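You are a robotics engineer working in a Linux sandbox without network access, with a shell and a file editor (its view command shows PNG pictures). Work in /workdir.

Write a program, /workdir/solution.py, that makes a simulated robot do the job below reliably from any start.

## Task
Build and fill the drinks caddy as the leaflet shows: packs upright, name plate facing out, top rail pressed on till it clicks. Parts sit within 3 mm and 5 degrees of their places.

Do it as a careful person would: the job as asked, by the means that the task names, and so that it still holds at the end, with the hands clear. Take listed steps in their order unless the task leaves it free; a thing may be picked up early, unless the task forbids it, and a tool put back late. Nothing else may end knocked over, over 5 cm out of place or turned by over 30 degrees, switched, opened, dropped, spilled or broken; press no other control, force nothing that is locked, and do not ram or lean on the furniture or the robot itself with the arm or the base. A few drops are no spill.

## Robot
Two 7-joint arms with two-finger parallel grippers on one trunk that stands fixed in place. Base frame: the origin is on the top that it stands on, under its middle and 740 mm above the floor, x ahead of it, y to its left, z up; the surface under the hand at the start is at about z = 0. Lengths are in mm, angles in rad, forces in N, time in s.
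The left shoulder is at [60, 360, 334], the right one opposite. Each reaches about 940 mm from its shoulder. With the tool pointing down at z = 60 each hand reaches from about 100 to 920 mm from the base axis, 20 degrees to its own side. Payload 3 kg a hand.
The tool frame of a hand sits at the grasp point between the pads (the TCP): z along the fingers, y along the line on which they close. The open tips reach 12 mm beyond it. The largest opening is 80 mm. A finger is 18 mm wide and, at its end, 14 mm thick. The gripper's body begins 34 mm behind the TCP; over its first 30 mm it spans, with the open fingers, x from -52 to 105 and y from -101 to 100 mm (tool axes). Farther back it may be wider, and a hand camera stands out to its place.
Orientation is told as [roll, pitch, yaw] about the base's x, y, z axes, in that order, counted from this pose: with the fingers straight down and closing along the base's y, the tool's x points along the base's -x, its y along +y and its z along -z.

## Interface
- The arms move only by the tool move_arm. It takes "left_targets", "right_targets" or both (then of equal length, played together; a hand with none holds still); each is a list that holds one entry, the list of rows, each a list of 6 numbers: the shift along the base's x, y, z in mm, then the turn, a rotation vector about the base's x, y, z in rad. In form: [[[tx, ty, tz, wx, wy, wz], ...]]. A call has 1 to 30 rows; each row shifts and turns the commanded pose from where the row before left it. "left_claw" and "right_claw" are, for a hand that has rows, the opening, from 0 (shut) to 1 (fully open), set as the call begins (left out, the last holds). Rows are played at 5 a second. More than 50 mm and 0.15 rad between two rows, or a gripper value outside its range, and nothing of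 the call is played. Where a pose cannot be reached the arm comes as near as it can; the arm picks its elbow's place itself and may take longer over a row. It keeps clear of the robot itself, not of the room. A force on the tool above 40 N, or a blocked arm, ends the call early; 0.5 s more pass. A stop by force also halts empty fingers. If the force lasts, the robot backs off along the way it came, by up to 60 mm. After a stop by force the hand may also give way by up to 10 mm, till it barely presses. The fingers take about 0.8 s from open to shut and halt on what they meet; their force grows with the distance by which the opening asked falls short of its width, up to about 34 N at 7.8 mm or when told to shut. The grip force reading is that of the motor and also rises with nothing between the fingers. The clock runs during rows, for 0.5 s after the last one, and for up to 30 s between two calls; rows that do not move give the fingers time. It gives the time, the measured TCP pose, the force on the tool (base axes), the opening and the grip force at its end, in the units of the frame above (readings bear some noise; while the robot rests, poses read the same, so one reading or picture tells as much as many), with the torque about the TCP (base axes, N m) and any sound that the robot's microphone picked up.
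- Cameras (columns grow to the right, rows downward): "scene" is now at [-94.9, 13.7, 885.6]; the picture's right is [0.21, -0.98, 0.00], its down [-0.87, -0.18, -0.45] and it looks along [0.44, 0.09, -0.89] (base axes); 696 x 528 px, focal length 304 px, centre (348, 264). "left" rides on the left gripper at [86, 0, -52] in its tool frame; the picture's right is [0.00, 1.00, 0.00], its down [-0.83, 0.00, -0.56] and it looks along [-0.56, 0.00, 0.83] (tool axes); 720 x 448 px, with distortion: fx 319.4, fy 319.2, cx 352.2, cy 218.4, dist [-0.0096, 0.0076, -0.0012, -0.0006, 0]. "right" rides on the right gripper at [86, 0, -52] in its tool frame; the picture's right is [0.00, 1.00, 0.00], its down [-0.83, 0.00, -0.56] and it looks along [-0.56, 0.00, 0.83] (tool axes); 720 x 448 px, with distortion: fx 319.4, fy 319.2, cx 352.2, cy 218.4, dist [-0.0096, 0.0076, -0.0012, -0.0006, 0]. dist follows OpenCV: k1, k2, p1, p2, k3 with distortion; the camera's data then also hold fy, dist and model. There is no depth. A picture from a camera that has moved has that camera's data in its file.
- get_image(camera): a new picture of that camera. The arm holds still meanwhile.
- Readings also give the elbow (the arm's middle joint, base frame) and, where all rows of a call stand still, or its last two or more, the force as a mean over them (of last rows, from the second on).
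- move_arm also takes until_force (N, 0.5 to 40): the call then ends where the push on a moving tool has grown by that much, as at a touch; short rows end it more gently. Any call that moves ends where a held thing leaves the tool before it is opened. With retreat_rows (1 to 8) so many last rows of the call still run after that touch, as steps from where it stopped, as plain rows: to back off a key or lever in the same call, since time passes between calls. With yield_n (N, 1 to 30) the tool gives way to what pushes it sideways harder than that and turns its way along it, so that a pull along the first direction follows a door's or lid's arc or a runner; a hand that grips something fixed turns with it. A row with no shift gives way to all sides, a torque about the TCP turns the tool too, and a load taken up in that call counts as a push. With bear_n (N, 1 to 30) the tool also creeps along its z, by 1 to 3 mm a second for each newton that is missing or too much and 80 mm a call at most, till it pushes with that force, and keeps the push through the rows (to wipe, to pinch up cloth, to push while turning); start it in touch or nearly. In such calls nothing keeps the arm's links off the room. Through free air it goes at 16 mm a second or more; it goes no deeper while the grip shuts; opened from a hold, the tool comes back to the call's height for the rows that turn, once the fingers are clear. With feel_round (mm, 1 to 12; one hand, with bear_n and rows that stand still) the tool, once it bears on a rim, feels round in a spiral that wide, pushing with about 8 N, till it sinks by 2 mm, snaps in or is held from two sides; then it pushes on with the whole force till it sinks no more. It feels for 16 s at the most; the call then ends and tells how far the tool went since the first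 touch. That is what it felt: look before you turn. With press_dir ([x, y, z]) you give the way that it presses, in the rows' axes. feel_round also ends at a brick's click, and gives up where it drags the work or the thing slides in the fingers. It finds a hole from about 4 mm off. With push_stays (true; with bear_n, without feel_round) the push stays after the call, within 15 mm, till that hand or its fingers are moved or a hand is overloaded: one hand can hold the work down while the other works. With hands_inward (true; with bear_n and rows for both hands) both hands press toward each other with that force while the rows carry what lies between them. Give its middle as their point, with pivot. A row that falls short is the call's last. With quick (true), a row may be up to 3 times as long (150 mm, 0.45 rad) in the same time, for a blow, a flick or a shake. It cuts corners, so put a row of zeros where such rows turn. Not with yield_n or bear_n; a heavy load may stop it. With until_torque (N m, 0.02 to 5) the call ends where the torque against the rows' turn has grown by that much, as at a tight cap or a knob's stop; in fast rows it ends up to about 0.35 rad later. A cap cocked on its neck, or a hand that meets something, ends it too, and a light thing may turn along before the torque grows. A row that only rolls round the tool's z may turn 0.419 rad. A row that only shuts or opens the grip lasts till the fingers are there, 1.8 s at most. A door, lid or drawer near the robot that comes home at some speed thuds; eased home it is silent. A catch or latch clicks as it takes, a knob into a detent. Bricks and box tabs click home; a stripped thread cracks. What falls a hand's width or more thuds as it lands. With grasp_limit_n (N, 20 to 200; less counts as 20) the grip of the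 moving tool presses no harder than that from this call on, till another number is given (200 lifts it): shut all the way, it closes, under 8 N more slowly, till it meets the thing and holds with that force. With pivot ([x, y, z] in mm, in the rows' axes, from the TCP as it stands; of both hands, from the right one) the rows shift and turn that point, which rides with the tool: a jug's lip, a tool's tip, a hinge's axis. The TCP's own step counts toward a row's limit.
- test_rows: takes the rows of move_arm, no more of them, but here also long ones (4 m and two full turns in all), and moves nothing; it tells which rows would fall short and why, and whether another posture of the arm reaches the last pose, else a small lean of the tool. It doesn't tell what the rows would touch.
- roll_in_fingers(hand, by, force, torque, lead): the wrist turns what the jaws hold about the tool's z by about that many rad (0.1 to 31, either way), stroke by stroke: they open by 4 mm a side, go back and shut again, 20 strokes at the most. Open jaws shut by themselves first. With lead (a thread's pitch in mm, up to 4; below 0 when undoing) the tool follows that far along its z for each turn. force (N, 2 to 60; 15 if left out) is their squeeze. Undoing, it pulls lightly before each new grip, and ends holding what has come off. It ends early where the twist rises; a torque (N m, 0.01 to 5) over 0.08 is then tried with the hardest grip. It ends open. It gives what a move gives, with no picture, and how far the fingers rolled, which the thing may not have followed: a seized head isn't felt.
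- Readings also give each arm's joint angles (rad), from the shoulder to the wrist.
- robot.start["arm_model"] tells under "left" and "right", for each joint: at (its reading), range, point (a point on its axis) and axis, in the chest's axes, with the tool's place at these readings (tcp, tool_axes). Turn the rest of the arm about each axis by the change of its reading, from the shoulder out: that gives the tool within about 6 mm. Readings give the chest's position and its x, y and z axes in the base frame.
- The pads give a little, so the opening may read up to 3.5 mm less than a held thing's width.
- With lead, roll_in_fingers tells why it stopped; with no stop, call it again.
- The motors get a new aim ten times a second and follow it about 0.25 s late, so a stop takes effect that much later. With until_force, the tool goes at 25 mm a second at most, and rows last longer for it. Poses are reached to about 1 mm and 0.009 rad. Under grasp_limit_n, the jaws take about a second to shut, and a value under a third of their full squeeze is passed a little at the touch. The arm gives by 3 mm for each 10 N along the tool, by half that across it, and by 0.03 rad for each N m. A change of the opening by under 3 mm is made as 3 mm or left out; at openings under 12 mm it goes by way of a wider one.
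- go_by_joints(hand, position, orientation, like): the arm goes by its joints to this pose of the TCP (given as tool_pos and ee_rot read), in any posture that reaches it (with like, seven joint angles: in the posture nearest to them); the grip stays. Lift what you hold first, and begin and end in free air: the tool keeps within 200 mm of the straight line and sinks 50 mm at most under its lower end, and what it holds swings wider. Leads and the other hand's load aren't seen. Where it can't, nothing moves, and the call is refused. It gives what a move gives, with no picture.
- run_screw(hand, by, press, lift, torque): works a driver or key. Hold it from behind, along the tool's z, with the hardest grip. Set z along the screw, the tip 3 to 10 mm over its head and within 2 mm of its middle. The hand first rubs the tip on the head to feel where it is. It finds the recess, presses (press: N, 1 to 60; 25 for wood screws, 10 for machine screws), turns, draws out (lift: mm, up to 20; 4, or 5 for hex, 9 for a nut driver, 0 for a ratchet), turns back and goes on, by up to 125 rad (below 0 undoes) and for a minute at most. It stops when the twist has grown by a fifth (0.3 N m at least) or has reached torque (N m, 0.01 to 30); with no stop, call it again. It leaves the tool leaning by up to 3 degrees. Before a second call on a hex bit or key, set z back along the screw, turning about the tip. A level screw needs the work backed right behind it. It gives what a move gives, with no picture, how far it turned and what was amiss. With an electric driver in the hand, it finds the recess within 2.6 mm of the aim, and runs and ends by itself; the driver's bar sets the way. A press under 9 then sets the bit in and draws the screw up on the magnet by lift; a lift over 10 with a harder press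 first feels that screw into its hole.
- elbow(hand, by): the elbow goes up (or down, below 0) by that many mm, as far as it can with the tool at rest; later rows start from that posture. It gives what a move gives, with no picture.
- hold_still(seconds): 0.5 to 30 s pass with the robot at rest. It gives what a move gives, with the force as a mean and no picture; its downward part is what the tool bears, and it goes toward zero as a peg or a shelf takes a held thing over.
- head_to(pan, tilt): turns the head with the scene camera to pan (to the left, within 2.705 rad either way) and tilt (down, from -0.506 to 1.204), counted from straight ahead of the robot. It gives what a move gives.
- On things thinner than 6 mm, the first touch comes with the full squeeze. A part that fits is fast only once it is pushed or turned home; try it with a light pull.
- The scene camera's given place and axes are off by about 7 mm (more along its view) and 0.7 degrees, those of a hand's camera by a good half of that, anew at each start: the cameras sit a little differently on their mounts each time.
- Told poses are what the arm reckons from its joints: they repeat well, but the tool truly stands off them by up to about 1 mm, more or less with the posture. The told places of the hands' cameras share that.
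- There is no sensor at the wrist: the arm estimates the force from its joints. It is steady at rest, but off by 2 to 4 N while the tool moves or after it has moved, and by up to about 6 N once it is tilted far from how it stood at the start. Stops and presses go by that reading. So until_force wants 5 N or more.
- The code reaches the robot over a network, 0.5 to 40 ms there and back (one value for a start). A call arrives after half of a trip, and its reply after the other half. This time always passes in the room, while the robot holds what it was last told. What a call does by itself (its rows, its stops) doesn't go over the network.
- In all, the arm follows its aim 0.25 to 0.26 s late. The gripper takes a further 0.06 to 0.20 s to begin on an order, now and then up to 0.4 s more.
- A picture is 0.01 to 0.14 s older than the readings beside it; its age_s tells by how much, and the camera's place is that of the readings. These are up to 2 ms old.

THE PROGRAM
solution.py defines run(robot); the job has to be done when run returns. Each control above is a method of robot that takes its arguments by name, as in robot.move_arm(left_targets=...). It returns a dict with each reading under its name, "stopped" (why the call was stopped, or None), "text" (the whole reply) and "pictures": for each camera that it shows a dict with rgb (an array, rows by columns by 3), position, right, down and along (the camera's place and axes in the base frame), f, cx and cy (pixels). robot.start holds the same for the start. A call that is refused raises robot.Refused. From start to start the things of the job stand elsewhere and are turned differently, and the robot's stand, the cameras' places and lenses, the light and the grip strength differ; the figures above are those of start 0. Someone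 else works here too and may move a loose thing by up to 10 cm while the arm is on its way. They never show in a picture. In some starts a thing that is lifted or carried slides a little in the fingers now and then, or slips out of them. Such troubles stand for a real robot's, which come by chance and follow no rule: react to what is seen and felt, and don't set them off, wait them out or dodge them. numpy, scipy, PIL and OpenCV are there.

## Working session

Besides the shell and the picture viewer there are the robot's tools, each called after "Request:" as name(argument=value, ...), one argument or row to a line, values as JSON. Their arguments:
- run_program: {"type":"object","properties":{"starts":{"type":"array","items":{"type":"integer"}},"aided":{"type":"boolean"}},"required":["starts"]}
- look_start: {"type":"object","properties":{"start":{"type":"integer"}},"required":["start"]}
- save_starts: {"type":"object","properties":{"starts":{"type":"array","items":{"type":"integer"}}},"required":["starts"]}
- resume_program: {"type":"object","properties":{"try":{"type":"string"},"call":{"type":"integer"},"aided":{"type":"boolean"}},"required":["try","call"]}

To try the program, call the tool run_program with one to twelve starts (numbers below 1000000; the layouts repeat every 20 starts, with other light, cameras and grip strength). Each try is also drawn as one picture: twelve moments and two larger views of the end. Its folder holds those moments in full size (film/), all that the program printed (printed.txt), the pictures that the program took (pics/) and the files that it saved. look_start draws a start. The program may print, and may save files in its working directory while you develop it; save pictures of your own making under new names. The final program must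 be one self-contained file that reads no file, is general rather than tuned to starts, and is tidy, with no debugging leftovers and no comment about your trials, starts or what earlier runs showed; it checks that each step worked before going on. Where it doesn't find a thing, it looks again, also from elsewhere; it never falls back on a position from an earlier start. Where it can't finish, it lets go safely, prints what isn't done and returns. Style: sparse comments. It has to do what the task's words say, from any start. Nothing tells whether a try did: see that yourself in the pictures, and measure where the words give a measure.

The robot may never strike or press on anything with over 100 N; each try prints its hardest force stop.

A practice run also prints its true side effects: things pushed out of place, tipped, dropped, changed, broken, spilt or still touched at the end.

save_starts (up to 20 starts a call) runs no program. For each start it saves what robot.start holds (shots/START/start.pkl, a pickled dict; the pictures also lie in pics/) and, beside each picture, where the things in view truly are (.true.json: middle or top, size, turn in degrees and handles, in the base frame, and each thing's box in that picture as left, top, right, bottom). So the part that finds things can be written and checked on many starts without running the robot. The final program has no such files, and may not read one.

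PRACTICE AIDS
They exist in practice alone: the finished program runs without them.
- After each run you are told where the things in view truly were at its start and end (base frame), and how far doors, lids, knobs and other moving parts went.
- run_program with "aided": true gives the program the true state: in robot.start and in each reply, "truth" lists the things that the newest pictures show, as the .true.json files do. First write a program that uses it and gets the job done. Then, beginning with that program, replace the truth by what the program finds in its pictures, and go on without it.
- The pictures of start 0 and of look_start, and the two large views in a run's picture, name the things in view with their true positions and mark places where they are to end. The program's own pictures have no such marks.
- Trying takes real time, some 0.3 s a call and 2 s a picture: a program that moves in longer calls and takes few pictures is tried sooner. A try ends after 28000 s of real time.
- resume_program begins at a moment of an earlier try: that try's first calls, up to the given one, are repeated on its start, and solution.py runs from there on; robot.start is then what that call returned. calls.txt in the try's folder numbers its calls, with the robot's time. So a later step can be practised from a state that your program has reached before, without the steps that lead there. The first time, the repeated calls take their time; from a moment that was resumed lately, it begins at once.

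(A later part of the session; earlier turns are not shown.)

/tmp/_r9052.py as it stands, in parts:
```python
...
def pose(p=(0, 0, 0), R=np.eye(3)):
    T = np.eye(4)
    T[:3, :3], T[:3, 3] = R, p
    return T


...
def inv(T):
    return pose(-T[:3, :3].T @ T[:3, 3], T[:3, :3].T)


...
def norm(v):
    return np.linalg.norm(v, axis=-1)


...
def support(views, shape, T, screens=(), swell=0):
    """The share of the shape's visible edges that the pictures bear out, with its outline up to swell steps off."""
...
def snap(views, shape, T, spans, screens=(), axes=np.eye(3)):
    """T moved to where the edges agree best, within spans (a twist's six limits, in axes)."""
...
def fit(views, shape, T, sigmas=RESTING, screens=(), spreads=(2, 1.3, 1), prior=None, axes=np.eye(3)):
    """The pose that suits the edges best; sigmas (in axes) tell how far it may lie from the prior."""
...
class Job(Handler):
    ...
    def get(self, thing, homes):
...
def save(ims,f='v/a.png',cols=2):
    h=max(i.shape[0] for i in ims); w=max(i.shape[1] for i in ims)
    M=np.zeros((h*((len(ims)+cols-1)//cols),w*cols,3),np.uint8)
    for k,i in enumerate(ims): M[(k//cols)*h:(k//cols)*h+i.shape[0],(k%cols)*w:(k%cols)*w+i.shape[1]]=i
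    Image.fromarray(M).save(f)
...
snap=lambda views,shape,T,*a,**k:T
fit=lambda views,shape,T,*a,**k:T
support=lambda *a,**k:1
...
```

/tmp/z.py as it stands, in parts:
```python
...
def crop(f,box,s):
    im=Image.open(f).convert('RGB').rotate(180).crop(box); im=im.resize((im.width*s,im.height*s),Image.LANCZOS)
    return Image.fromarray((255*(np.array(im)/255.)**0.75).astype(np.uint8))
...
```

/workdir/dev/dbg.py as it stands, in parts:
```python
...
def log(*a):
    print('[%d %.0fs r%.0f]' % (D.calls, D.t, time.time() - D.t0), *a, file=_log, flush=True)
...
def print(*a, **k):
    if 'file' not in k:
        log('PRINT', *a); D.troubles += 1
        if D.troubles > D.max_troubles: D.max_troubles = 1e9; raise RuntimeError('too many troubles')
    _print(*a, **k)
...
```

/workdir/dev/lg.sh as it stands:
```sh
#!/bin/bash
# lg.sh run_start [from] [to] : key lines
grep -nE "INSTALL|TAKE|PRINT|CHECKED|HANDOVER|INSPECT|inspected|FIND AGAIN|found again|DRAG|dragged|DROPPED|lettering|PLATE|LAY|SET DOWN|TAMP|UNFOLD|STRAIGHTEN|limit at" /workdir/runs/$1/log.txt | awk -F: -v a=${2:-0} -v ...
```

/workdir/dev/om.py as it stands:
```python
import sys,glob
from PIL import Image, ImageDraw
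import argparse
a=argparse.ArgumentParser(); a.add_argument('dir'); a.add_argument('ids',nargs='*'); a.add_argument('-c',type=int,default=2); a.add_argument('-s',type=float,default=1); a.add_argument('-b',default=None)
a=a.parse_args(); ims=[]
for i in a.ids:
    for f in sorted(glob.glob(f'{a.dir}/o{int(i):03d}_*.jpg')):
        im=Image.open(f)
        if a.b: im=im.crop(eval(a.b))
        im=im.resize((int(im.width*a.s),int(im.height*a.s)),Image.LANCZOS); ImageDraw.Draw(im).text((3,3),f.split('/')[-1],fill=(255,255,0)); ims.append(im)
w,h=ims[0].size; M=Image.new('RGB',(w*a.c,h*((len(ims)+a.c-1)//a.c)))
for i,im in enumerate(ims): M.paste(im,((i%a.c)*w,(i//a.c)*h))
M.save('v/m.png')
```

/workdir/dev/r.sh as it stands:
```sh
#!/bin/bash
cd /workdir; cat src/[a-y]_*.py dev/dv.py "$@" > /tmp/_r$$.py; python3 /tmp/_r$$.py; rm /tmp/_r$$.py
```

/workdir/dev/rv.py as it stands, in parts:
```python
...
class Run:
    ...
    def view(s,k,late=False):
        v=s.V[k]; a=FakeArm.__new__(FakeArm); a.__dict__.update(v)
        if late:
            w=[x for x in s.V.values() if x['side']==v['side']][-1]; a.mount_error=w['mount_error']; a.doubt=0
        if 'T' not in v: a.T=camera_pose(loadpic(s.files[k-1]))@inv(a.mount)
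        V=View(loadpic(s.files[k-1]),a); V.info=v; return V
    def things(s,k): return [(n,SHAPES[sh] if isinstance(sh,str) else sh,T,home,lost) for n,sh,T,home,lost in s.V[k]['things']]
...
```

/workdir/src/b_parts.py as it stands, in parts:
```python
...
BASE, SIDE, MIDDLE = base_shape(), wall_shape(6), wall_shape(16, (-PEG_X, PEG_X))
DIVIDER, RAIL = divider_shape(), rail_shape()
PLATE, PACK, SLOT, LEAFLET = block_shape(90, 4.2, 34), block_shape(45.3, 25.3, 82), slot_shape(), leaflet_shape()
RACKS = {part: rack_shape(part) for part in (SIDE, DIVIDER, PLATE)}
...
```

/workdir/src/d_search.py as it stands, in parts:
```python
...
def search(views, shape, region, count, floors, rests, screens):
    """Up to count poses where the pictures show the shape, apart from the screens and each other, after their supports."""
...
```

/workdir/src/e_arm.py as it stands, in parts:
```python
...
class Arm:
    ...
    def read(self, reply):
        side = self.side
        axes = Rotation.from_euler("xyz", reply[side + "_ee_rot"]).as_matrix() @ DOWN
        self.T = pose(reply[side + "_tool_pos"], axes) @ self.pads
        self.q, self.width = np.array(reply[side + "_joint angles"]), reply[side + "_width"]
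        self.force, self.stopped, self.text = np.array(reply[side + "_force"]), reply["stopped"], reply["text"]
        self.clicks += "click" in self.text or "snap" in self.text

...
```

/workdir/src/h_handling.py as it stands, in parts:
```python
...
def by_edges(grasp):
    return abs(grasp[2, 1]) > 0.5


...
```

View /workdir/v/m1.png

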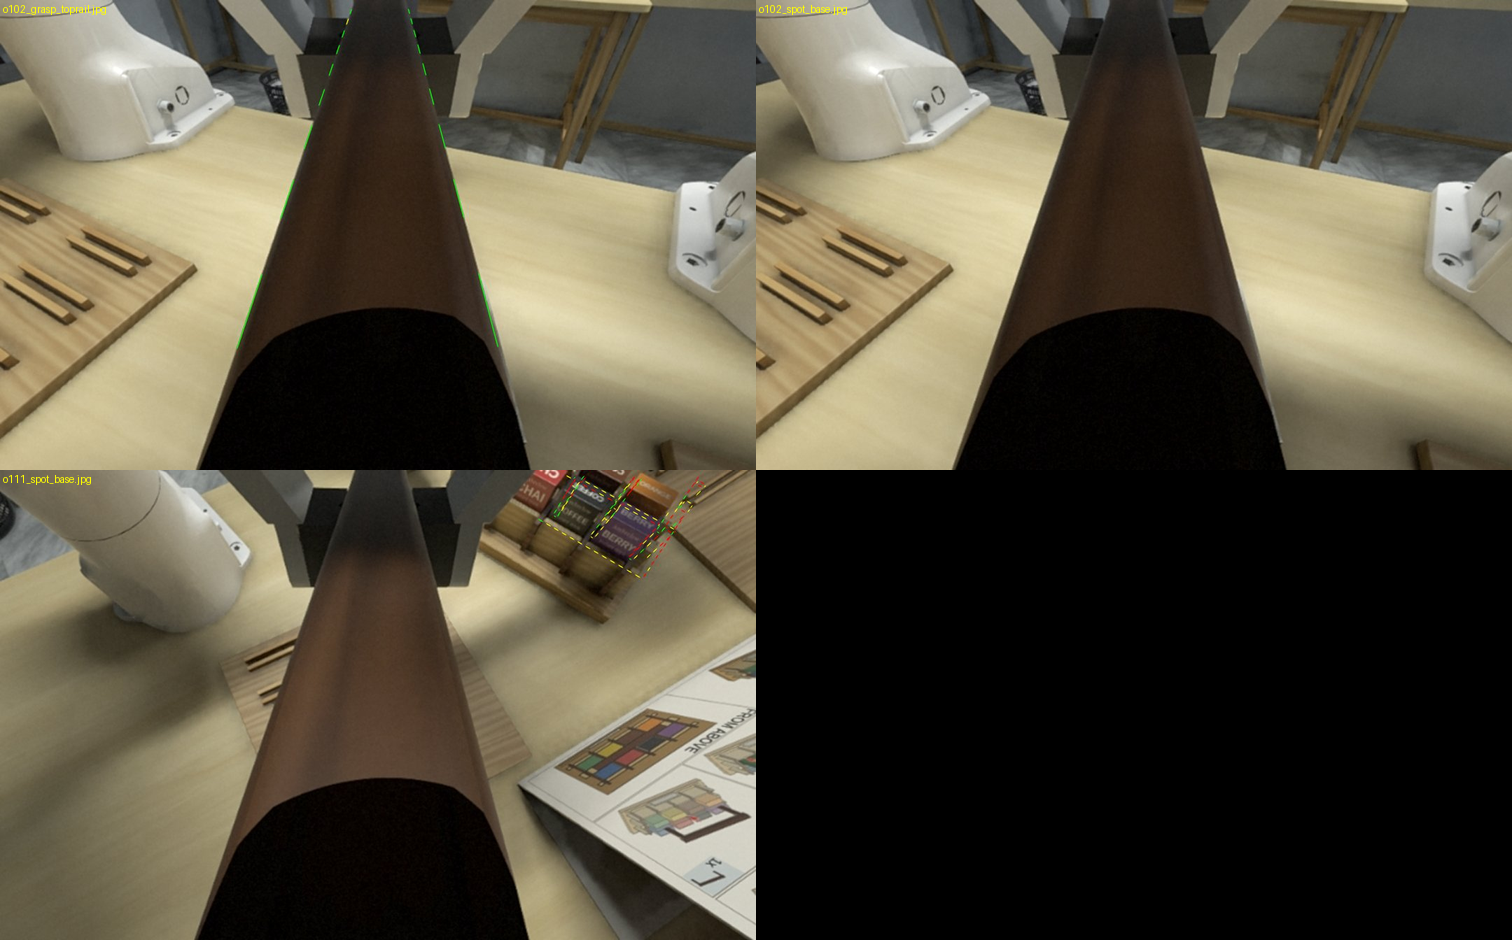

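View /workdir/v/m.png

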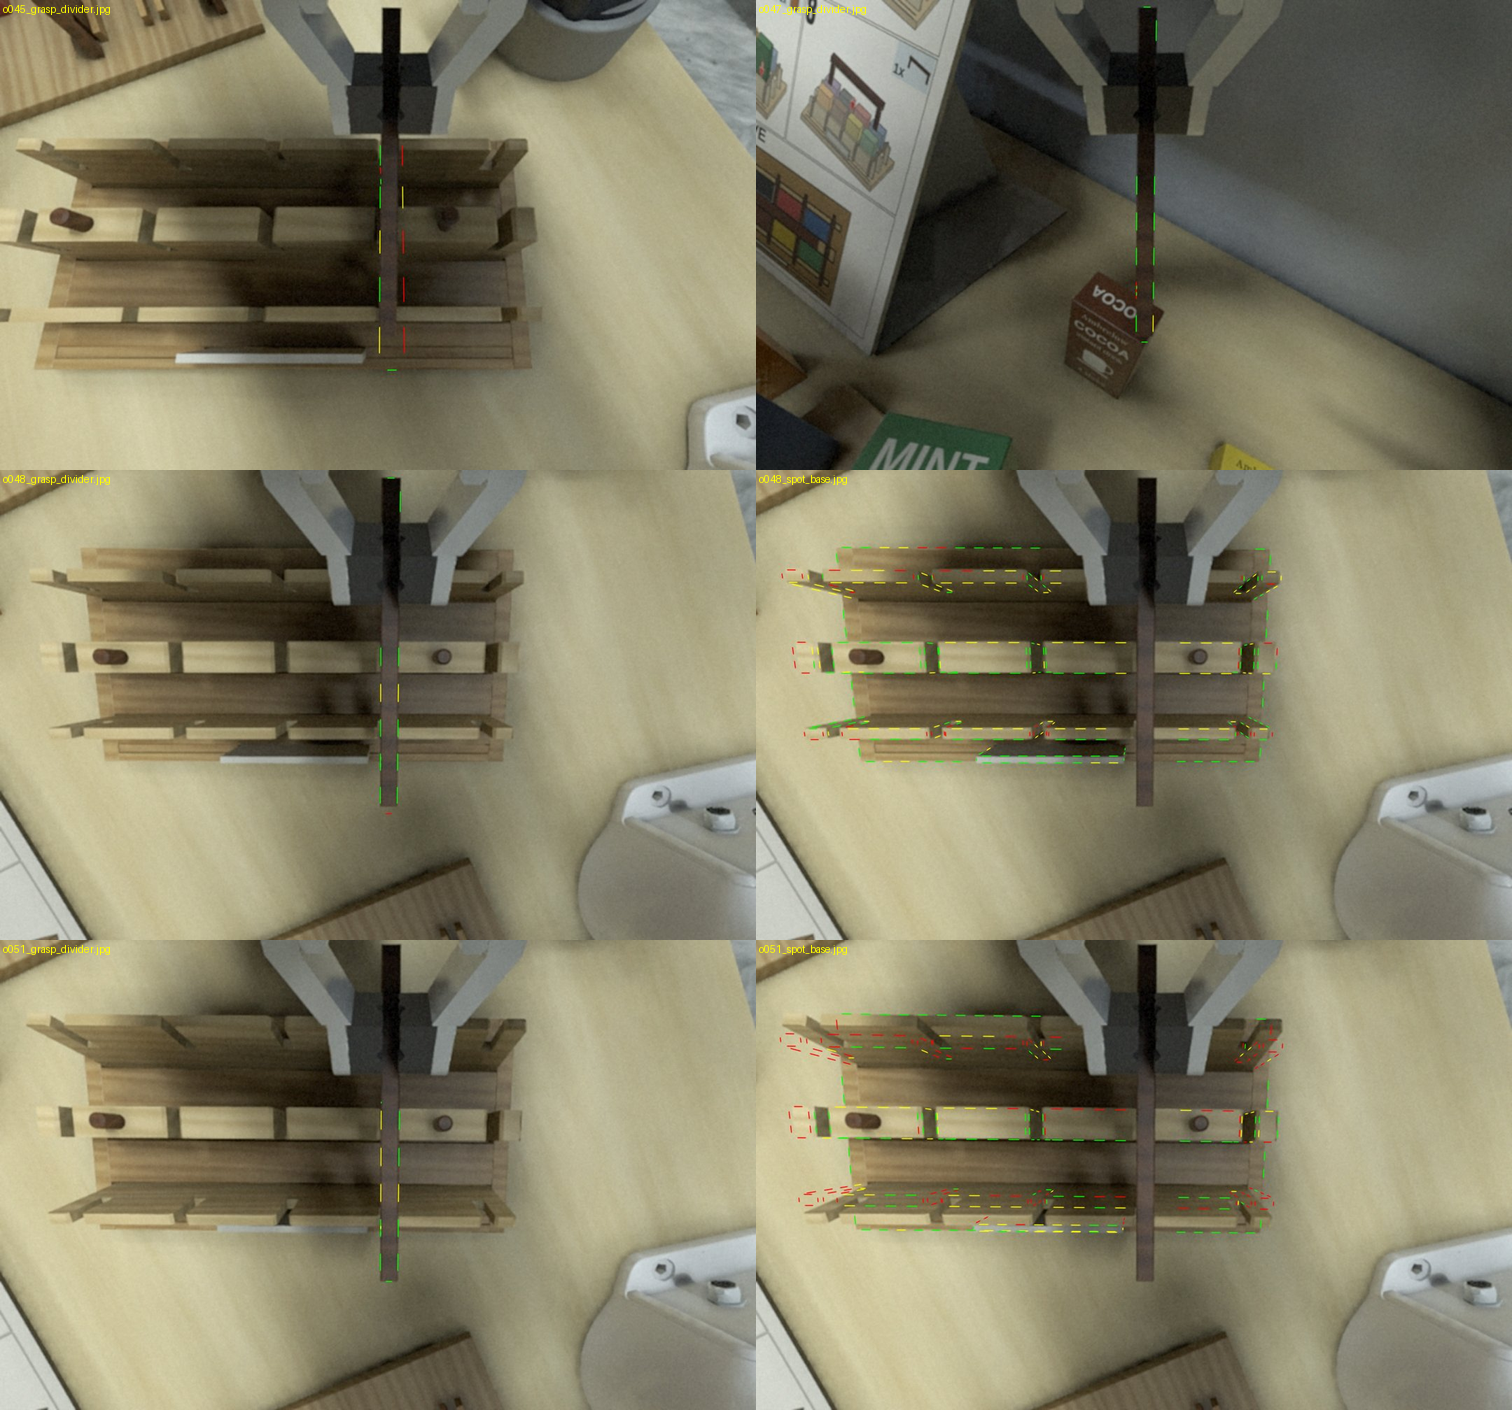

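```bash
cd /workdir && for s in 122 131; do n=$(grep -n "stopped 50" runs/026_start$s/log.txt | head -1 | cut -d: -f1); echo == $s; awk -v a=$((n-75)) -v b=$((n+45)) 'NR>=a && NR<=b' runs/026_start$s/log.txt | grep -E "TAKE|PRINT|CHECKED|inspected|spot|grasp |crept|ROCK" | cut -c1-170; done; n=$(grep -n "did not click" runs/026_start130/log.txt | head -1 | cut -d: -f1); echo == 130;  awk -v a=$((n-62)) -v b=$((n+45)) 'NR>=a && NR<=b' runs/026_start130/log.txt | grep -E "TAKE|PRINT|CHECKED|inspected|spot|grasp |crept|ROCK|until_force': 3" | cut -c1-190
```

```text
== 122
[230 561s r1451] spot divider pic 55 True sup 0.79 [ 316.2 -151.8   10.4   -0.1    0.    90.5] moved [-0.16  2.06 -0.34 -0.08 -0.    0.25] 
[230 561s r1451] close on divider left [ 316.2 -151.8   10.4   -0.1    0.    90.5] grasp [ 23.    0.   41.5 180.  -11.5  -0. ] 
[236 570s r1470] grasp divider pic 56 sup 0.70 change in tool [ 1.41  0.04  0.2  -0.06 -0.07  0.13] at [189.4  81.8  87.5   0.    0.   84.9] 
[236 570s r1470] spot base pic 56 True sup 0.78 [246.   74.5  -0.3   0.    0.   -4.8] moved [ 0.52 -1.12  0.19  0.    0.    0.17] 
[241 579s r1496] crept to [-55.9  -0.6  41.8  -0.    0.1  90.1]
[242 582s r1510] ROCKED to [-55.1  -0.8  41.8  -0.2   0.2  90.1]
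[243 583s r1513] crept to [-55.7  -0.   41.5  -0.    0.1  90.1]
[248 592s r1536] crept to [-55.8   0.1  41.6   0.1   0.2  90.3]
[249 595s r1548] ROCKED to [-54.3   0.3  41.5  -0.1   0.2  90.3]
[250 596s r1552] crept to [-54.7   1.   41.4   0.1   0.1  90.3]
[254 604s r1572] crept to [-55.3  -2.2  41.4   0.   -0.   90.1]
[255 607s r1584] ROCKED to [-54.7  -2.3  41.2  -0.1   0.1  90.1]
[256 608s r1588] crept to [-54.9  -1.6  41.    0.1  -0.1  90.2]
[258 611s r1595] PRINT Trying again: it stopped 50 mm above its place
[262 623s r1641] grasp divider pic 58 sup 0.75 change in tool [-1.24 -0.28 -0.19  0.02 -0.04  0.14] at [ 535.9 -193.5  158.1   -6.    -2.6   -0.1] 
[263 630s r1654] inspected [ 25.4  -0.1  41.4 180.  -11.7   0.3]
[265 637s r1671] grasp divider pic 59 sup 0.83 change in tool [-0.19 -0.13 -0.06 -0.01 -0.    0.14] at [189.8  79.1  88.2  -0.2  -0.   84.9] 
[265 637s r1672] spot base pic 59 True sup 0.81 [246.2  74.2  -0.1   0.    0.   -4.8] moved [ 0.16 -0.31  0.21  0.    0.   -0.04] 
[268 644s r1686] crept to [-56.5   0.4  33.   -0.2  -0.1  90. ]
[272 648s r1695] spot base pic 60 True sup 0.86 [246.4  74.8  -0.2   0.    0.   -4.9] moved [ 0.2   0.62 -0.16  0.    0.   -0.1 ] 
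[272 648s r1695] CHECKED divider True 
[272 648s r1700] TAKE chai right [ 357.6 -205.6   10.     0.     0.    13.7] grasp [   0.     0.    72.  -180.   -11.5  -90. ] w 45.3 cost 2.3 goal [ 568. -450.    0.    
[277 666s r1723] spot chai pic 61 True sup 0.84 [ 357.8 -205.5   10.2   -0.    -0.    13.6] moved [ 0.18  0.08  0.14 -0.06 -0.05 -0.08] 
[277 666s r1723] close on chai right [ 357.8 -205.5   10.2   -0.    -0.    13.6] grasp [   0.     0.    72.  -180.   -11.5  -90. ] 
== 131
[256 619s r1583] spot divider pic 61 True sup 0.70 [269.1 -60.4  10.   -0.   -0.   89.4] moved [-0.64 -2.97  0.01  0.02 -0.13 -0.24] 
[256 619s r1583] close on divider right [269.1 -60.4  10.   -0.   -0.   89.4] grasp [ 23.    0.   41.5 180.  -11.5 180. ] 
[262 631s r1611] grasp divider pic 62 sup 0.74 change in tool [ 0.07  0.17 -0.1   0.05  0.08 -0.23] at [312.7 129.1  87.6   0.1  -0.   -5.4] 
[262 631s r1612] spot base pic 62 True sup 0.80 [318.9 184.8   0.2   0.    0.  -95.9] moved [0.1  0.28 0.14 0.   0.   0.01] 
[267 640s r1635] crept to [55.5  0.8 41.  -0.  -0.2 89.9]
[268 643s r1646] ROCKED to [56.5  0.7 40.9 -0.  -0.1 90. ]
[269 645s r1651] crept to [56.   0.3 41.  -0.  -0.2 89.9]
[273 652s r1668] crept to [55.3 -0.5 41.2 -0.1  0.1 90. ]
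[274 656s r1677] ROCKED to [56.1 -0.8 41.  -0.2 -0.1 89.9]
[275 657s r1682] crept to [55.9 -1.2 41.2 -0.1  0.1 90. ]
[280 666s r1699] crept to [55.5  2.2 40.9 -0.1 -0.  90. ]
[281 670s r1707] ROCKED to [56.4  2.4 41.  -0.2 -0.2 90. ]
[282 671s r1710] crept to [55.8  2.5 41.1 -0.1 -0.2 90. ]
[284 674s r1714] PRINT Trying again: it stopped 50 mm above its place
[290 687s r1755] grasp divider pic 64 sup 0.83 change in tool [-0.02 -0.06 -0.07 -0.    0.04  0.08] at [ 538.8 -172.9  163.4   25.6    0.9    0.5] 
[293 699s r1772] inspected [ 20.   -0.2  40.6 180.  -10.7 179.8]
[295 703s r1785] grasp divider pic 65 sup 0.73 change in tool [ 0.09  0.05 -0.07  0.03  0.06 -0.09] at [312.  128.8  87.5   0.1  -0.   -5.3] 
[295 703s r1785] spot base pic 65 True sup 0.79 [318.6 184.5   0.2   0.    0.  -95.9] moved [-0.28 -0.24  0.06  0.    0.   -0.02] 
[302 716s r1811] crept to [55.7 -0.4 33.4 -0.  -0.1 89.6]
== 130
[394 882s r2230] spot top rail pic 85 True sup 0.93 [442.2 485.4  10.1  -0.    0.   89.8] moved [-0.37  0.3  -0.04  0.12 -0.4  -0.03] 
[394 882s r2230] close on top rail left [442.2 485.4  10.1  -0.    0.   89.8] grasp [  0.    0.   64.9 180.  -11.5 180. ] 
[400 893s r2252] grasp top rail pic 86 sup 0.82 change in tool [ 0.04  0.15 -0.04  0.01  0.14 -0.2 ] at [298.1 209.3 118.7  -0.1   0.2   3.4] 
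[400 893s r2252] spot base pic 86 True sup 0.79 [ 298.   208.9   -0.5    0.     0.  -176.8] moved [ 0.08  0.14 -0.52  0.    0.   -0.14] 
[406 903s r2270] crept to [   0.1    0.    89.4    0.    -0.4 -179.9]
[409 907s r2280] crept to [  0.7   0.   89.6  -0.1  -0.2 180. ]
[415 917s r2298] crept to [  -2.2    1.    81.9    0.2    0.3 -179.9]
[417 920s r2303] PRINT Trying again: it did not click
[423 936s r2365] grasp top rail pic 88 sup 0.91 change in tool [ 0.11 -0.12 -0.05 -0.01  0.15  0.21] at [ 572.4 -216.3  144.1  -26.2  -10.4    5. ] 
[424 945s r2381] inspected [   0.    -0.1   62.9  180.   -23.  -180. ]
[426 954s r2402] grasp top rail pic 89 sup 0.86 change in tool [ 0.1   0.   -0.05 -0.    0.18  0.02] at [297.4 208.8 118.8   0.    0.1   3.4] 
[426 954s r2402] spot base pic 89 True sup 0.85 [ 298.1  208.8   -0.5    0.     0.  -176.5] moved [ 0.15 -0.06 -0.02  0.    0.    0.37] 
[430 961s r2416] crept to [  -0.1    0.2   74.    -0.     0.1 -179.9]
[431 965s r2426]     move_arm l 19 {'until_force': 33} p [298.8, 207.4, 128.5] F [-0.4, 0.8, 1.3] w 15.5 gf 35.4 STOP in row 16 (left hand): touch heard: snap
[435 970s r2434] spot base pic 90 True sup 0.80 [ 298.   208.6   -0.2    0.     0.  -177.1] moved [-0.09 -0.24  0.31  0.    0.   -0.59] 
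[435 970s r2435] CHECKED top rail True 
```

```bash
cd /workdir && awk 'NR>=136' runs/026_start129/log.txt | grep -E "TAKE|PRINT|CHECKED|inspected|spot|grasp |crept|ROCK|FIND|found|DRAG|dragg|PLATE|lettering|closed|STOP|claw': 0.0" | cut -c1-190 | head -64
```

```text
[77 189s r515]     move_arm r 18 {} p [320.3, 273.8, 151.5] F [1.1, -0.1, -0.9] w 0.0 gf 30.6 STOP in row 18 (right hand): the held thing left the tool heard: thud
[77 189s r515] PRINT Trying again: it slipped out of the fingers
[77 189s r515] FIND AGAIN name plate [ 319.7  273.9  119.9   -0.1   -0.1 -178.3]
[88 212s r569] PRINT Looking again: the name plate is missing
[100 239s r638] found again [401.9 259.2  17.8  90.    0.    1.4]  lost: []
[102 264s r672] spot name plate pic 37 True sup 0.55 [400.8 260.2  17.9  90.    0.    1.2] moved [-1.16  1.01  0.16 -0.01  0.01 -0.18] 
[102 264s r672] lettering 1 [0.014, 0.012]
[102 264s r672] PLATE read [-1.16  1.01  0.16 -0.01  0.01 -0.18]
[102 264s r673] TAKE name plate left [400.8 260.2  17.9  90.    0.    1.2] grasp [  25.    11.7   17.   -90.     0.  -180. ] w 34.0 cost 15.8 goal None
[104 267s r679] spot name plate pic 38 True sup 0.64 [400.5 259.5  18.2  90.   -0.    1.3] moved [-0.31 -0.71  0.29 -0.01 -0.03  0.1 ] 
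[104 267s r680] close on name plate left [400.5 259.5  18.2  90.   -0.    1.3] grasp [  25.    11.7   17.   -90.     0.  -180. ] 
[107 272s r686]     move_arm l 1 {'left_claw': 0.0} p [426.0, 242.4, 30.8] F [-0.1, -0.1, -1.6] w 0.0 gf 31.3  
[109 274s r689] closed False None
[110 274s r691] spot name plate pic 39 True sup 0.61 [398.5 259.5  20.4  90.    0.    1.6] moved [-2.01 -0.04  2.14 -0.02  0.02  0.35] 
[110 274s r693] TAKE name plate right [398.5 259.5  20.4  90.    0.    1.6] grasp [ 25.   11.7  17.  -90.    0.  168.5] w 34.0 cost 12.5 goal None
[115 290s r718] spot name plate pic 40 True sup 0.69 [400.6 259.6  20.5  90.   -0.    1.6] moved [ 2.16  0.1   0.14  0.03 -0.04 -0.09] 
[115 290s r718] close on name plate right [400.6 259.6  20.5  90.   -0.    1.6] grasp [ 25.   11.7  17.  -90.    0.  168.5] 
[118 295s r725]     move_arm r 1 {'right_claw': 0.0} p [426.7, 243.2, 32.9] F [1.5, 0.1, 0.0] w 0.0 gf 30.9  
[120 297s r730] closed False [ -0.1   0.   31.  180.  -21.9  -0. ]
[121 297s r732] spot name plate pic 41 True sup 0.59 [404.7 259.5  20.7  90.   -0.1   1.4] moved [ 4.09 -0.02  0.22 -0.02 -0.02 -0.13] 
[121 297s r734] TAKE name plate left [404.7 259.5  20.7  90.   -0.1   1.4] grasp [  0.   11.7  17.  -90.    0.  158.2] w 34.0 cost 16.1 goal None
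[126 314s r760] spot name plate pic 42 True sup 0.59 [408.8 259.4  20.8  90.   -0.    1.3] moved [ 4.05 -0.18  0.08  0.    0.02 -0.14] 
[126 314s r762] TAKE name plate left [408.8 259.4  20.8  90.   -0.    1.3] grasp [  0.   11.7  17.  -90.    0.  158.2] w 34.0 cost 15.1 goal None
[128 316s r767] spot name plate pic 43 True sup 0.57 [408.9 259.6  20.4  90.   -0.    1.6] moved [ 0.17  0.25 -0.38 -0.    0.02  0.27] 
[128 316s r767] close on name plate left [408.9 259.6  20.4  90.   -0.    1.6] grasp [  0.   11.7  17.  -90.    0.  158.2] 
[131 321s r773]     move_arm l 1 {'left_claw': 0.0} p [410.1, 242.0, 32.7] F [0.6, 0.0, 0.5] w 0.0 gf 31.2  
[133 324s r777] closed False None
[134 324s r778] spot name plate pic 44 True sup 0.58 [409.  259.3  20.4  90.   -0.    1.6] moved [ 0.02 -0.32 -0.05  0.01  0.    0.04] 
[134 324s r780] TAKE name plate left [409.  259.3  20.4  90.   -0.    1.6] grasp [ 25.   11.7  17.  -90.    0.  168.5] w 34.0 cost 17.7 goal None
[136 327s r786] spot name plate pic 45 True sup 0.61 [409.3 259.6  20.4  90.   -0.    1.3] moved [ 0.32  0.35 -0.02  0.   -0.02 -0.27] 
[136 327s r786] close on name plate left [409.3 259.6  20.4  90.   -0.    1.3] grasp [ 25.   11.7  17.  -90.    0.  168.5] 
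[139 331s r793]     move_arm l 1 {'left_claw': 0.0} p [435.7, 242.6, 33.1] F [1.2, -1.0, -0.7] w 0.0 gf 30.7  
[141 334s r797] closed False None
[142 334s r798] spot name plate pic 46 True sup 0.61 [409.3 259.7  20.2  90.   -0.    1.3] moved [ 0.03  0.08 -0.13 -0.    0.    0.  ] 
[142 334s r802] TAKE name plate right [409.3 259.7  20.2  90.   -0.    1.3] grasp [ 25.   11.7  17.  -90.    0.  158.2] w 34.0 cost 21.8 goal None
[147 350s r827] spot name plate pic 47 True sup 0.68 [410.8 260.   20.6  90.   -0.    1.6] moved [ 1.48  0.22  0.39 -0.    0.01  0.27] 
[147 350s r827] close on name plate right [410.8 260.   20.6  90.   -0.    1.6] grasp [ 25.   11.7  17.  -90.    0.  158.2] 
[150 354s r835]     move_arm r 1 {'right_claw': 0.0} p [437.6, 243.9, 33.8] F [2.7, -0.1, 2.4] w 0.0 gf 31.1  
[152 357s r841] closed False [ -0.1   0.   31.  180.  -21.9  -0. ]
[153 357s r842] spot name plate pic 48 True sup 0.66 [410.9 260.   20.5  90.   -0.    1.7] moved [ 0.07  0.04 -0.12  0.    0.01  0.07] 
[153 357s r844] TAKE name plate right [410.9 260.   20.5  90.   -0.    1.7] grasp [ 25.   11.7  17.  -90.    0.  168.5] w 34.0 cost 25.5 goal None
[155 360s r851] spot name plate pic 49 True sup 0.69 [410.5 259.9  20.4  90.   -0.    1.6] moved [-0.34 -0.07 -0.14  0.   -0.02 -0.05] 
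[155 360s r851] close on name plate right [410.5 259.9  20.4  90.   -0.    1.6] grasp [ 25.   11.7  17.  -90.    0.  168.5] 
[158 364s r857]     move_arm r 1 {'right_claw': 0.0} p [436.1, 244.1, 33.3] F [1.5, -0.6, -0.9] w 0.0 gf 27.4  
[160 367s r861] closed False [ -0.1   0.   31.  180.  -21.9  -0. ]
[161 367s r862] spot name plate pic 50 True sup 0.68 [410.5 259.8  20.4  90.   -0.    1.6] moved [-0.06 -0.14  0.03  0.    0.    0.02] 
[161 367s r865] TAKE name plate left [410.5 259.8  20.4  90.   -0.    1.6] grasp [  0.   11.7  17.  -90.    0.  158.2] w 34.0 cost 26.2 goal None
[164 381s r890] spot name plate pic 51 True sup 0.55 [409.2 259.4  20.4  90.   -0.    1.4] moved [-1.28 -0.41  0.03 -0.01  0.   -0.27] 
[164 381s r890] close on name plate left [409.2 259.4  20.4  90.   -0.    1.4] grasp [  0.   11.7  17.  -90.    0.  158.2] 
[167 385s r896]     move_arm l 1 {'left_claw': 0.0} p [410.3, 241.5, 33.0] F [1.2, -1.1, 0.9] w 0.0 gf 28.2  
[169 388s r900] closed False None
[170 388s r901] spot name plate pic 52 True sup 0.59 [409.1 259.5  20.4  90.   -0.    1.3] moved [-0.05  0.17 -0.    0.   -0.   -0.04] 
[170 388s r905] TAKE name plate left [409.1 259.5  20.4  90.   -0.    1.3] grasp [ 25.   11.7  17.  -90.    0.  158.2] w 34.0 cost 31.0 goal None
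[172 391s r910] spot name plate pic 53 True sup 0.69 [409.6 259.7  20.4  90.   -0.    1.6] moved [ 0.48  0.11  0.01 -0.    0.01  0.25] 
[172 391s r910] close on name plate left [409.6 259.7  20.4  90.   -0.    1.6] grasp [ 25.   11.7  17.  -90.    0.  158.2] 
[175 395s r916]     move_arm l 1 {'left_claw': 0.0} p [435.1, 243.3, 32.9] F [1.9, 0.7, 0.0] w 0.0 gf 31.1  
[177 398s r919] closed False None
[178 398s r921] spot name plate pic 54 True sup 0.61 [409.6 259.5  20.4  90.   -0.    1.6] moved [ 0.02 -0.11 -0.01  0.   -0.   -0.01] 
[178 398s r923] TAKE name plate left [409.6 259.5  20.4  90.   -0.    1.6] grasp [  0.   11.7  17.  -90.    0.  158.2] w 34.0 cost 35.2 goal None
[180 401s r929] spot name plate pic 55 True sup 0.51 [408.3 259.9  20.9  90.    0.    1.3] moved [-1.34  0.38  0.48 -0.    0.02 -0.27] 
[180 401s r929] close on name plate left [408.3 259.9  20.9  90.    0.    1.3] grasp [  0.   11.7  17.  -90.    0.  158.2] 
[183 406s r934]     move_arm l 1 {'left_claw': 0.0} p [409.2, 241.7, 33.0] F [-0.8, -0.6, -0.6] w 0.0 gf 31.2  
[185 408s r938] closed False None
[186 408s r940] spot name plate pic 56 True sup 0.59 [408.  260.   21.1  90.    0.    1.5] moved [-0.3   0.05  0.16 -0.   -0.01  0.24] 
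```

```bash
cd /workdir && dev/lg.sh 026_start120 1085 | grep -v STRAIGHT | cut -c1-175; echo; dev/lg.sh 026_start127 | grep -v STRAIGHT | grep -A7 "slipped" | cut -c1-175;  echo; dev/lg.sh 026_start124 | grep -v STRAIGHT | grep -A5 "PRINT" | cut -c1-175
```

```text
1085:[487 1190s r2928] PRINT Trying again: it slipped out of the fingers
1086:[487 1190s r2928] FIND AGAIN lemon [ 457.8 -194.4  133.2   94.3   10.5   74. ]
1099:[498 1216s r2991] found again [ 421.3 -210.7   23.4   89.9    0.1   89.9]  lost: []
1100:[498 1216s r2994] === INSTALL lemon
1101:[498 1216s r3000] TAKE lemon left [ 421.3 -210.7   23.4   89.9    0.1   89.9] grasp [  0.    6.6  41.    0.   78.5 -90. ] w 45.3 cost 8.0 goal None
1120:[507 1267s r3093] PRINT Trying again: it slipped out of the fingers
1121:[507 1267s r3093] FIND AGAIN lemon [ 422.6 -210.7   63.9   90.3   -0.1   89.7]
1138:[520 1292s r3192] found again [ 421.1 -212.    23.5   89.8    0.    91.2]  lost: []
1139:[520 1292s r3195] === INSTALL lemon
1140:[520 1292s r3200] TAKE lemon left [ 421.1 -212.    23.5   89.8    0.    91.2] grasp [  0.    6.6  41.    0.   68.2 -90. ] w 45.3 cost 8.0 goal None
1162:[530 1346s r3287] HANDOVER from left lemon [  0.    7.1  41.    0.   68.1 -90. ]
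1165:[531 1352s r3304] PRINT Trying again: it slipped out of the fingers
1166:[531 1352s r3304] FIND AGAIN lemon [ 548.5 -152.2  172.4   71.    12.4   -3.6]
1193:[550 1389s r3395] found again [ 495.4 -147.    13.7   90.    -0.    17.7]  lost: []
1194:[550 1389s r3398] === INSTALL lemon
1195:[550 1389s r3402] TAKE lemon right [ 495.4 -147.    13.7   90.    -0.    17.7] grasp [ 0.  10.6 25.  90.  90.   0. ] w 45.3 cost 8.2 goal None
1210:[556 1430s r3456] HANDOVER from right lemon [  0.   10.   24.7   0.   89.9 -90. ]
1255:[578 1479s r3604] SET DOWN lemon

255:[126 283s r647] PRINT Trying again: it slipped out of the fingers
256:[126 283s r647] FIND AGAIN long side [282.6 187.   29.7   0.1  -0.1 -86.7]
281:[143 313s r742] found again [283.4 186.8  10.1  -0.   -0.1  93.1]  lost: []
282:[143 313s r743] === INSTALL long side
283:[143 313s r743] TAKE long side left [283.4 186.8  10.1  -0.   -0.1  93.1] grasp [  0.    0.   46.  180.  -21.8  -0. ] w 6.0 cost 1.7 goal [282.9 186.2  10.3   0.    0.   9
336:[166 387s r878] CHECKED long side True 
337:[166 387s r878] === INSTALL middle wall
338:[166 387s r879] TAKE middle wall left [368.7 504.1  10.   -0.   -0.1  87.2] grasp [ 28.    0.   44.  180.  -11.5 180. ] w 16.0 cost 2.9 goal [241.6 184.5   9.7   0.    0. 
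--
864:[384 916s r2115] PRINT Trying again: it slipped out of the fingers
865:[384 916s r2115] FIND AGAIN malt [449.5 -15.7  48.8  -0.3   0.1  66. ]
876:[394 935s r2169] found again [451.  -18.1  10.1   0.   -0.1  66.1]  lost: []
877:[394 935s r2170] === INSTALL malt
878:[394 935s r2172] TAKE malt right [451.  -18.1  10.1   0.   -0.1  66.1] grasp [  0.   0.  77. 180.   0. 180.] w 25.3 cost 0.9 goal [270.  104.8  17.9   0.    0.   93.5]
915:[409 987s r2270] CHECKED malt True 
916:[409 987s r2271] === INSTALL orange
917:[409 987s r2272] TAKE orange left [452.7 -86.1   9.9  -0.1   0.2 149.4] grasp [   0.     0.    72.  -180.   -34.4  -90. ] w 45.3 cost 4.3 goal [214.2 269.4  18.1   0.    0
--
1025:[452 1090s r2485] PRINT Trying again: it slipped out of the fingers
1026:[452 1090s r2485] FIND AGAIN lemon [ 475.9 -250.6  156.9   53.8  -25.5  175.2]
1037:[462 1107s r2548] found again [ 410.3 -230.9   23.    89.9    0.1  135.6]  lost: []
1038:[462 1107s r2554] === INSTALL lemon
1039:[462 1107s r2566] TAKE lemon left [ 410.3 -230.9   23.    89.9    0.1  135.6] grasp [ 0.  10.6 41.  90.  90.   0. ] w 45.3 cost 11.6 goal None
1060:[471 1158s r2678] HANDOVER from left lemon [  0.   10.8  41.4 180.   90.   90. ]
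1120:[499 1216s r2803] CHECKED lemon True 
1121:[499 1216s r2805] === INSTALL mint
--
1186:[526 1271s r2915] PRINT Trying again: it slipped out of the fingers
1187:[526 1271s r2915] FIND AGAIN top rail [438.3 502.1  50.7  -0.3   0.   87.5]
1198:[536 1286s r3017] found again [438.4 501.   10.3   0.4  -0.1  87.1]  lost: []
1199:[536 1286s r3018] === INSTALL top rail
1200:[536 1286s r3018] TAKE top rail left [438.4 501.   10.3   0.4  -0.1  87.1] grasp [  0.    0.   64.9 180.  -21.8 180. ] w 15.2 cost 0.7 goal [242.  185.8  63.8   0.    0. 
1245:[556 1356s r3186] CHECKED top rail True 

123:[69 179s r425] PRINT Trying again: it slipped out of the fingers
124:[69 179s r425] FIND AGAIN coffee [ 566.9 -360.6  152.     0.   -11.2  -41.4]
135:[79 195s r465] found again [ 582.1 -400.5   22.   -84.5  -90.  -147.5]  lost: []
136:[79 195s r467] === INSTALL name plate
141:[81 213s r493] lettering -1 [0.37, 0.048]
142:[81 213s r493] PLATE read [ 0.24  0.18 -0.2   0.   -0.   -0.08]
--
461:[214 525s r1323] PRINT Trying again: it slipped out of the fingers
462:[214 525s r1323] FIND AGAIN divider [ 271.6 -195.3   49.5    0.1   -0.    89.5]
477:[226 545s r1387] found again [ 271.5 -193.6   10.4    4.4   -0.2   89.9]  lost: []
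478:[226 545s r1424] === INSTALL divider
479:[226 545s r1424] TAKE divider right [ 271.5 -193.6   10.4    4.4   -0.2   89.9] grasp [ 23.    0.   41.5 180.  -21.8 180. ] w 6.0 cost 3.1 goal [292.1 225.3  17.6   0.    
516:[241 602s r1533] CHECKED divider True 
--
881:[391 945s r2297] PRINT Trying again: it may have slid in the fingers
882:[391 945s r2297] INSPECT berry [  -0.8   -0.2   77.1 -179.9   11.3    0.1]
895:[399 972s r2363] inspected [ -0.6   0.   85.9 179.9  11.6  -0.2]
917:[408 995s r2427] CHECKED berry True 
918:[408 995s r2429] === INSTALL mint
919:[408 995s r2431] TAKE mint left [380.1 -16.6   9.7  -0.2  -0.1  90.1] grasp [  0.    0.   77.  180.  -21.8  -0. ] w 25.3 cost 1.1 goal [291.8 262.2  18.4   0.    0.  129.8
```

```bash
cd /workdir && python3 dev/om.py runs/026_start131 61 62 -s 1 -c 3 -b "(380,0,760,672)"; cp v/m.png v/m1.png;  python3 dev/om.py runs/026_start122 55 56 -s 1 -c 3 -b "(380,0,760,672)"; python3 -c "
from PIL import Image
a=Image.open('v/m1.png').crop((0,0,760,672));b=Image.open('v/m.png').crop((0,0,760,672));M=Image.new('RGB',(1520,672));M.paste(a,(0,0));M.paste(b,(760,0));M.save('v/m.png')"; ls runs/026_start131 | grep -E "o06[12]"
```

```text
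o061_spot_divider.jpg
o062_grasp_divider.jpg
o062_spot_base.jpg
```

View /workdir/v/m.png

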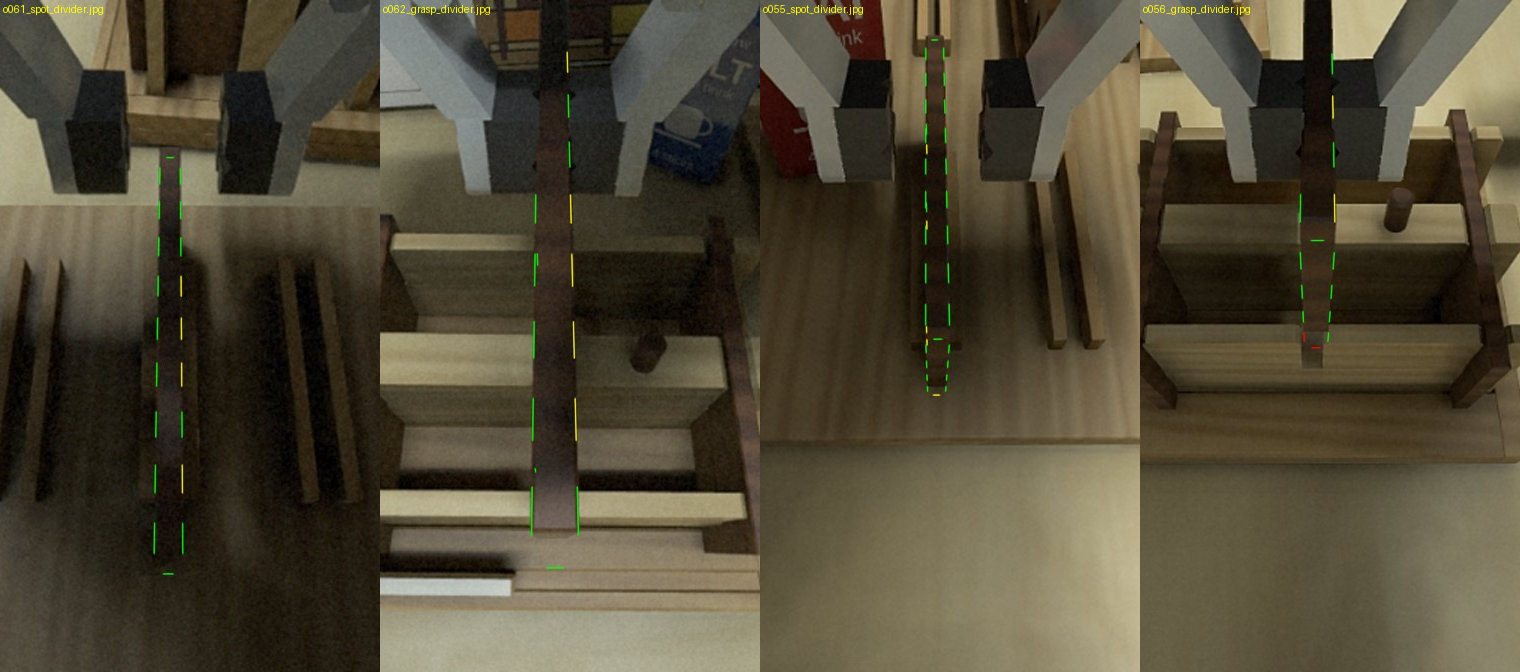

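```bash
cd /workdir && cat dev/dv.py | head -40; ls runs | tr '\n' ' '; cat > dev/ttip.py <<'EOF'
import sys
dirs=sorted(glob.glob('runs/026_start*'))+sorted(glob.glob('runs/02[234]_start*'))
dirs=dirs[int(os.environ.get('K',0))::int(os.environ.get('OF',1))]
res={}
for d in dirs:
    if not os.path.exists(d+'/views.pkl'): continue
    try: R=Run(d)
    except Exception as e: print(d,'skip',e); continue
    L=open(d+'/log.txt').read().split('\n')
    for i,l in enumerate(L):
        m=re.search(r'spot (divider|name plate|long side) pic (\d+) True',l)
        if m and 'close on' in L[i+1]:
            k=int(m[2]); v=R.view(k); th=R.things(k); pos=np.array([float(x) for x in re.findall(r'\[([^\]]*)\]',l)[1].split()])[:3]
            j=min((j for j,t in enumerate(th) if t[0]==m[1]),key=lambda j:norm(th[j][2][:3,3]-pos)); n,sh,T,_,_=th[j]
            if T[2,2]<.99: continue
            scr=[(t[1],t[2]) for a,t in enumerate(th) if a!=j and not t[4]]+([(RACKS[sh],T)])
            out=[]
            for dx in (-3,0,3):
                prior=T@pose((dx,0,0)); turn=1.6/np.max(sh.hi-sh.lo)
                U=snap([v],sh,prior,(5,5,1.2,0,0,5*turn),scr); U=fit([v],sh,U,(2.5,2.5,1,.003,.003,5*turn),scr,prior=prior)
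                out.append((inv(T)@U)[0,3])
            res.setdefault('hover '+n,[]).append((np.abs(out).max(),d[5:],k,np.round(out,1),round(support([v],sh,U,scr,1),2)))
        m=re.search(r'grasp (divider|name plate|long side) pic (\d+) sup',l)
        if m:
            k=int(m[2]); v=R.view(k); sh={'divider':DIVIDER,'name plate':PLATE,'long side':SIDE}[m[1]]; g=v.info['grasp']
            if by_edges(g): continue
            T=v.tool@inv(g); axes=v.tool[:3,:3]; out=[]
            for dx in (-2.5,0,2.5):
                st=T@pose((dx,0,0)); U=fit([v],sh,snap([v],sh,st,(4,2,.6,0,0,0),axes=axes),(2.5,1.5,.7,.003,.008,.01),prior=st,axes=axes); out.append((inv(T)@U)[0,3])
            res.setdefault('held '+m[1],[]).append((np.abs(out).max(),d[5:],k,np.round(out,1),round(support([v],sh,U,swell=2),2)))
for k,r in res.items():
    e=np.array([x[0] for x in r]); s=np.array([x[4] for x in r]); print(k,len(r),'median %.2f'%np.median(e),'>1.5:',(e>1.5).sum(),'support pct',np.percentile(s,[0,5,25,50]).round(2))
    for x in sorted(r,key=lambda x:-x[0])[:int(os.environ.get('TOP',0))]: print('    ',*x[1:])
EOF
sed -i '1i import re' dev/ttip.py; export OMP_NUM_THREADS=1; time dev/r.sh dev/rv.py dev/ttip.py
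```

```text
import json,glob,os,sys,pickle,time
from PIL import Image
np.set_printoptions(precision=3,suppress=True,linewidth=170)
class FakeArm:
    def __init__(s,start,hand):
        p=start['pictures'][hand]
        ax=Rotation.from_matrix(np.array([p[k] for k in ('right','down','along')]).T).as_matrix()
        tool=pose(start[hand+'_tool_pos'],Rotation.from_euler('xyz',start[hand+'_ee_rot']).as_matrix()@np.diag([-1.,1,-1]))
        s.mount=inv(tool)@pose(p['position'],ax); s.mount_error=np.eye(4); s.width=80.; s.doubt=6.; s.name=hand
def loadpic(f):
    d=json.load(open(f.replace('.png','.json'))); d['rgb']=np.array(Image.open(f).convert('RGB')); return d
def getview(run,i,arms,width=80):
    f=glob.glob(f'{run}/pics/{i:03d}_[lr]*.png')[0]; h=f.split('_')[-1][:-4]
    arms[h].width=width
    v=View(loadpic(f),arms[h]); v.file=f; return v
def draw(v,items,scale=2,screens=(),gamma=0.8,crop=None):
    im=(255*(v.rgb/255)**gamma).astype(np.uint8); im=cv2.resize(im,None,fx=scale,fy=scale,interpolation=cv2.INTER_CUBIC)
    for shape,T in items:
        E=Edges(v,shape,T,4,screens)
        if not E.count: continue
        off,r=E.match(1.5); ed=shape.outline(apply(inv(T),v.camera[:3,3]))
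        for k,o,rr in zip(E.index,off,r):
            uv=(v.project(apply(T,ed[k,:6].reshape(2,3)))+.5)*scale-.5
            col=(0,255,0) if abs(o)<0.7 and rr>.3 else (255,255,0) if abs(o)<1.5 and rr>.3 else (255,0,0)
            m=uv.mean(0); uv=m+(uv-m)*0.6
            cv2.line(im,tuple((uv[0]*16).astype(int)),tuple((uv[1]*16).astype(int)),col,1,cv2.LINE_AA,4)
    return np.ascontiguousarray(im[::-1,::-1])
def save(ims,f='v/a.png',cols=2):
    h=max(i.shape[0] for i in ims); w=max(i.shape[1] for i in ims)
    M=np.zeros((h*((len(ims)+cols-1)//cols),w*cols,3),np.uint8)
    for k,i in enumerate(ims): M[(k//cols)*h:(k//cols)*h+i.shape[0],(k%cols)*w:(k%cols)*w+i.shape[1]]=i
    Image.fromarray(M).save(f)
002_start13 003_start0 004_start0 005_start0 006_start0 007_start101 007_start102 007_start103 007_start104 007_start105 007_start113 008_start22 008_start24 009_start28 009_start30 009_start42 009_start44 010_start0 010_start1 011_start24 011_start31 011_start34 012_start24 012_start30 012_start31 013_start24 014_start24 015_start28 016_start28 017_start25 017_start30 017_start31 018_start40 018_start43 018_start45 018_start47 018_start49 018_start53 019_start0 020_start61 020_start62 020_start63 020_start65 020_start66 020_start68 020_start69 020_start72 020_start74 020_start76 020_start78 020_start79 021_start53 022_start0 023_start61 023_start62 023_start63 023_start65 023_start66 023_start68 023_start69 023_start72 023_start74 023_start76 023_start78 023_start79 024_start61 024_start62 024_start63 024_start65 024_start66 024_start68 024_start69 024_start72 025_start62 025_start66 025_start68 026_start120 026_start121 026_start122 026_start123 026_start124 026_start125 026_start126 026_start127 026_start128 026_start129 026_start130 026_start131 hover name plate 22 median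 0.63 >1.5: 1 support pct [0.73 0.83 0.85 0.86]
held name plate 45 median 0.47 >1.5: 6 support pct [0.7  0.74 0.8  0.82]
hover long side 51 median 0.41 >1.5: 1 support pct [0.67 0.78 0.82 0.85]
held long side 85 median 0.45 >1.5: 7 support pct [0.6  0.64 0.7  0.74]
hover divider 108 median 0.64 >1.5: 16 support pct [0.67 0.72 0.77 0.81]
held divider 119 median 1.06 >1.5: 51 support pct [0.53 0.64 0.7  0.77]
real	0m56.807s
user	0m52.111s
sys	0m1.411s
```

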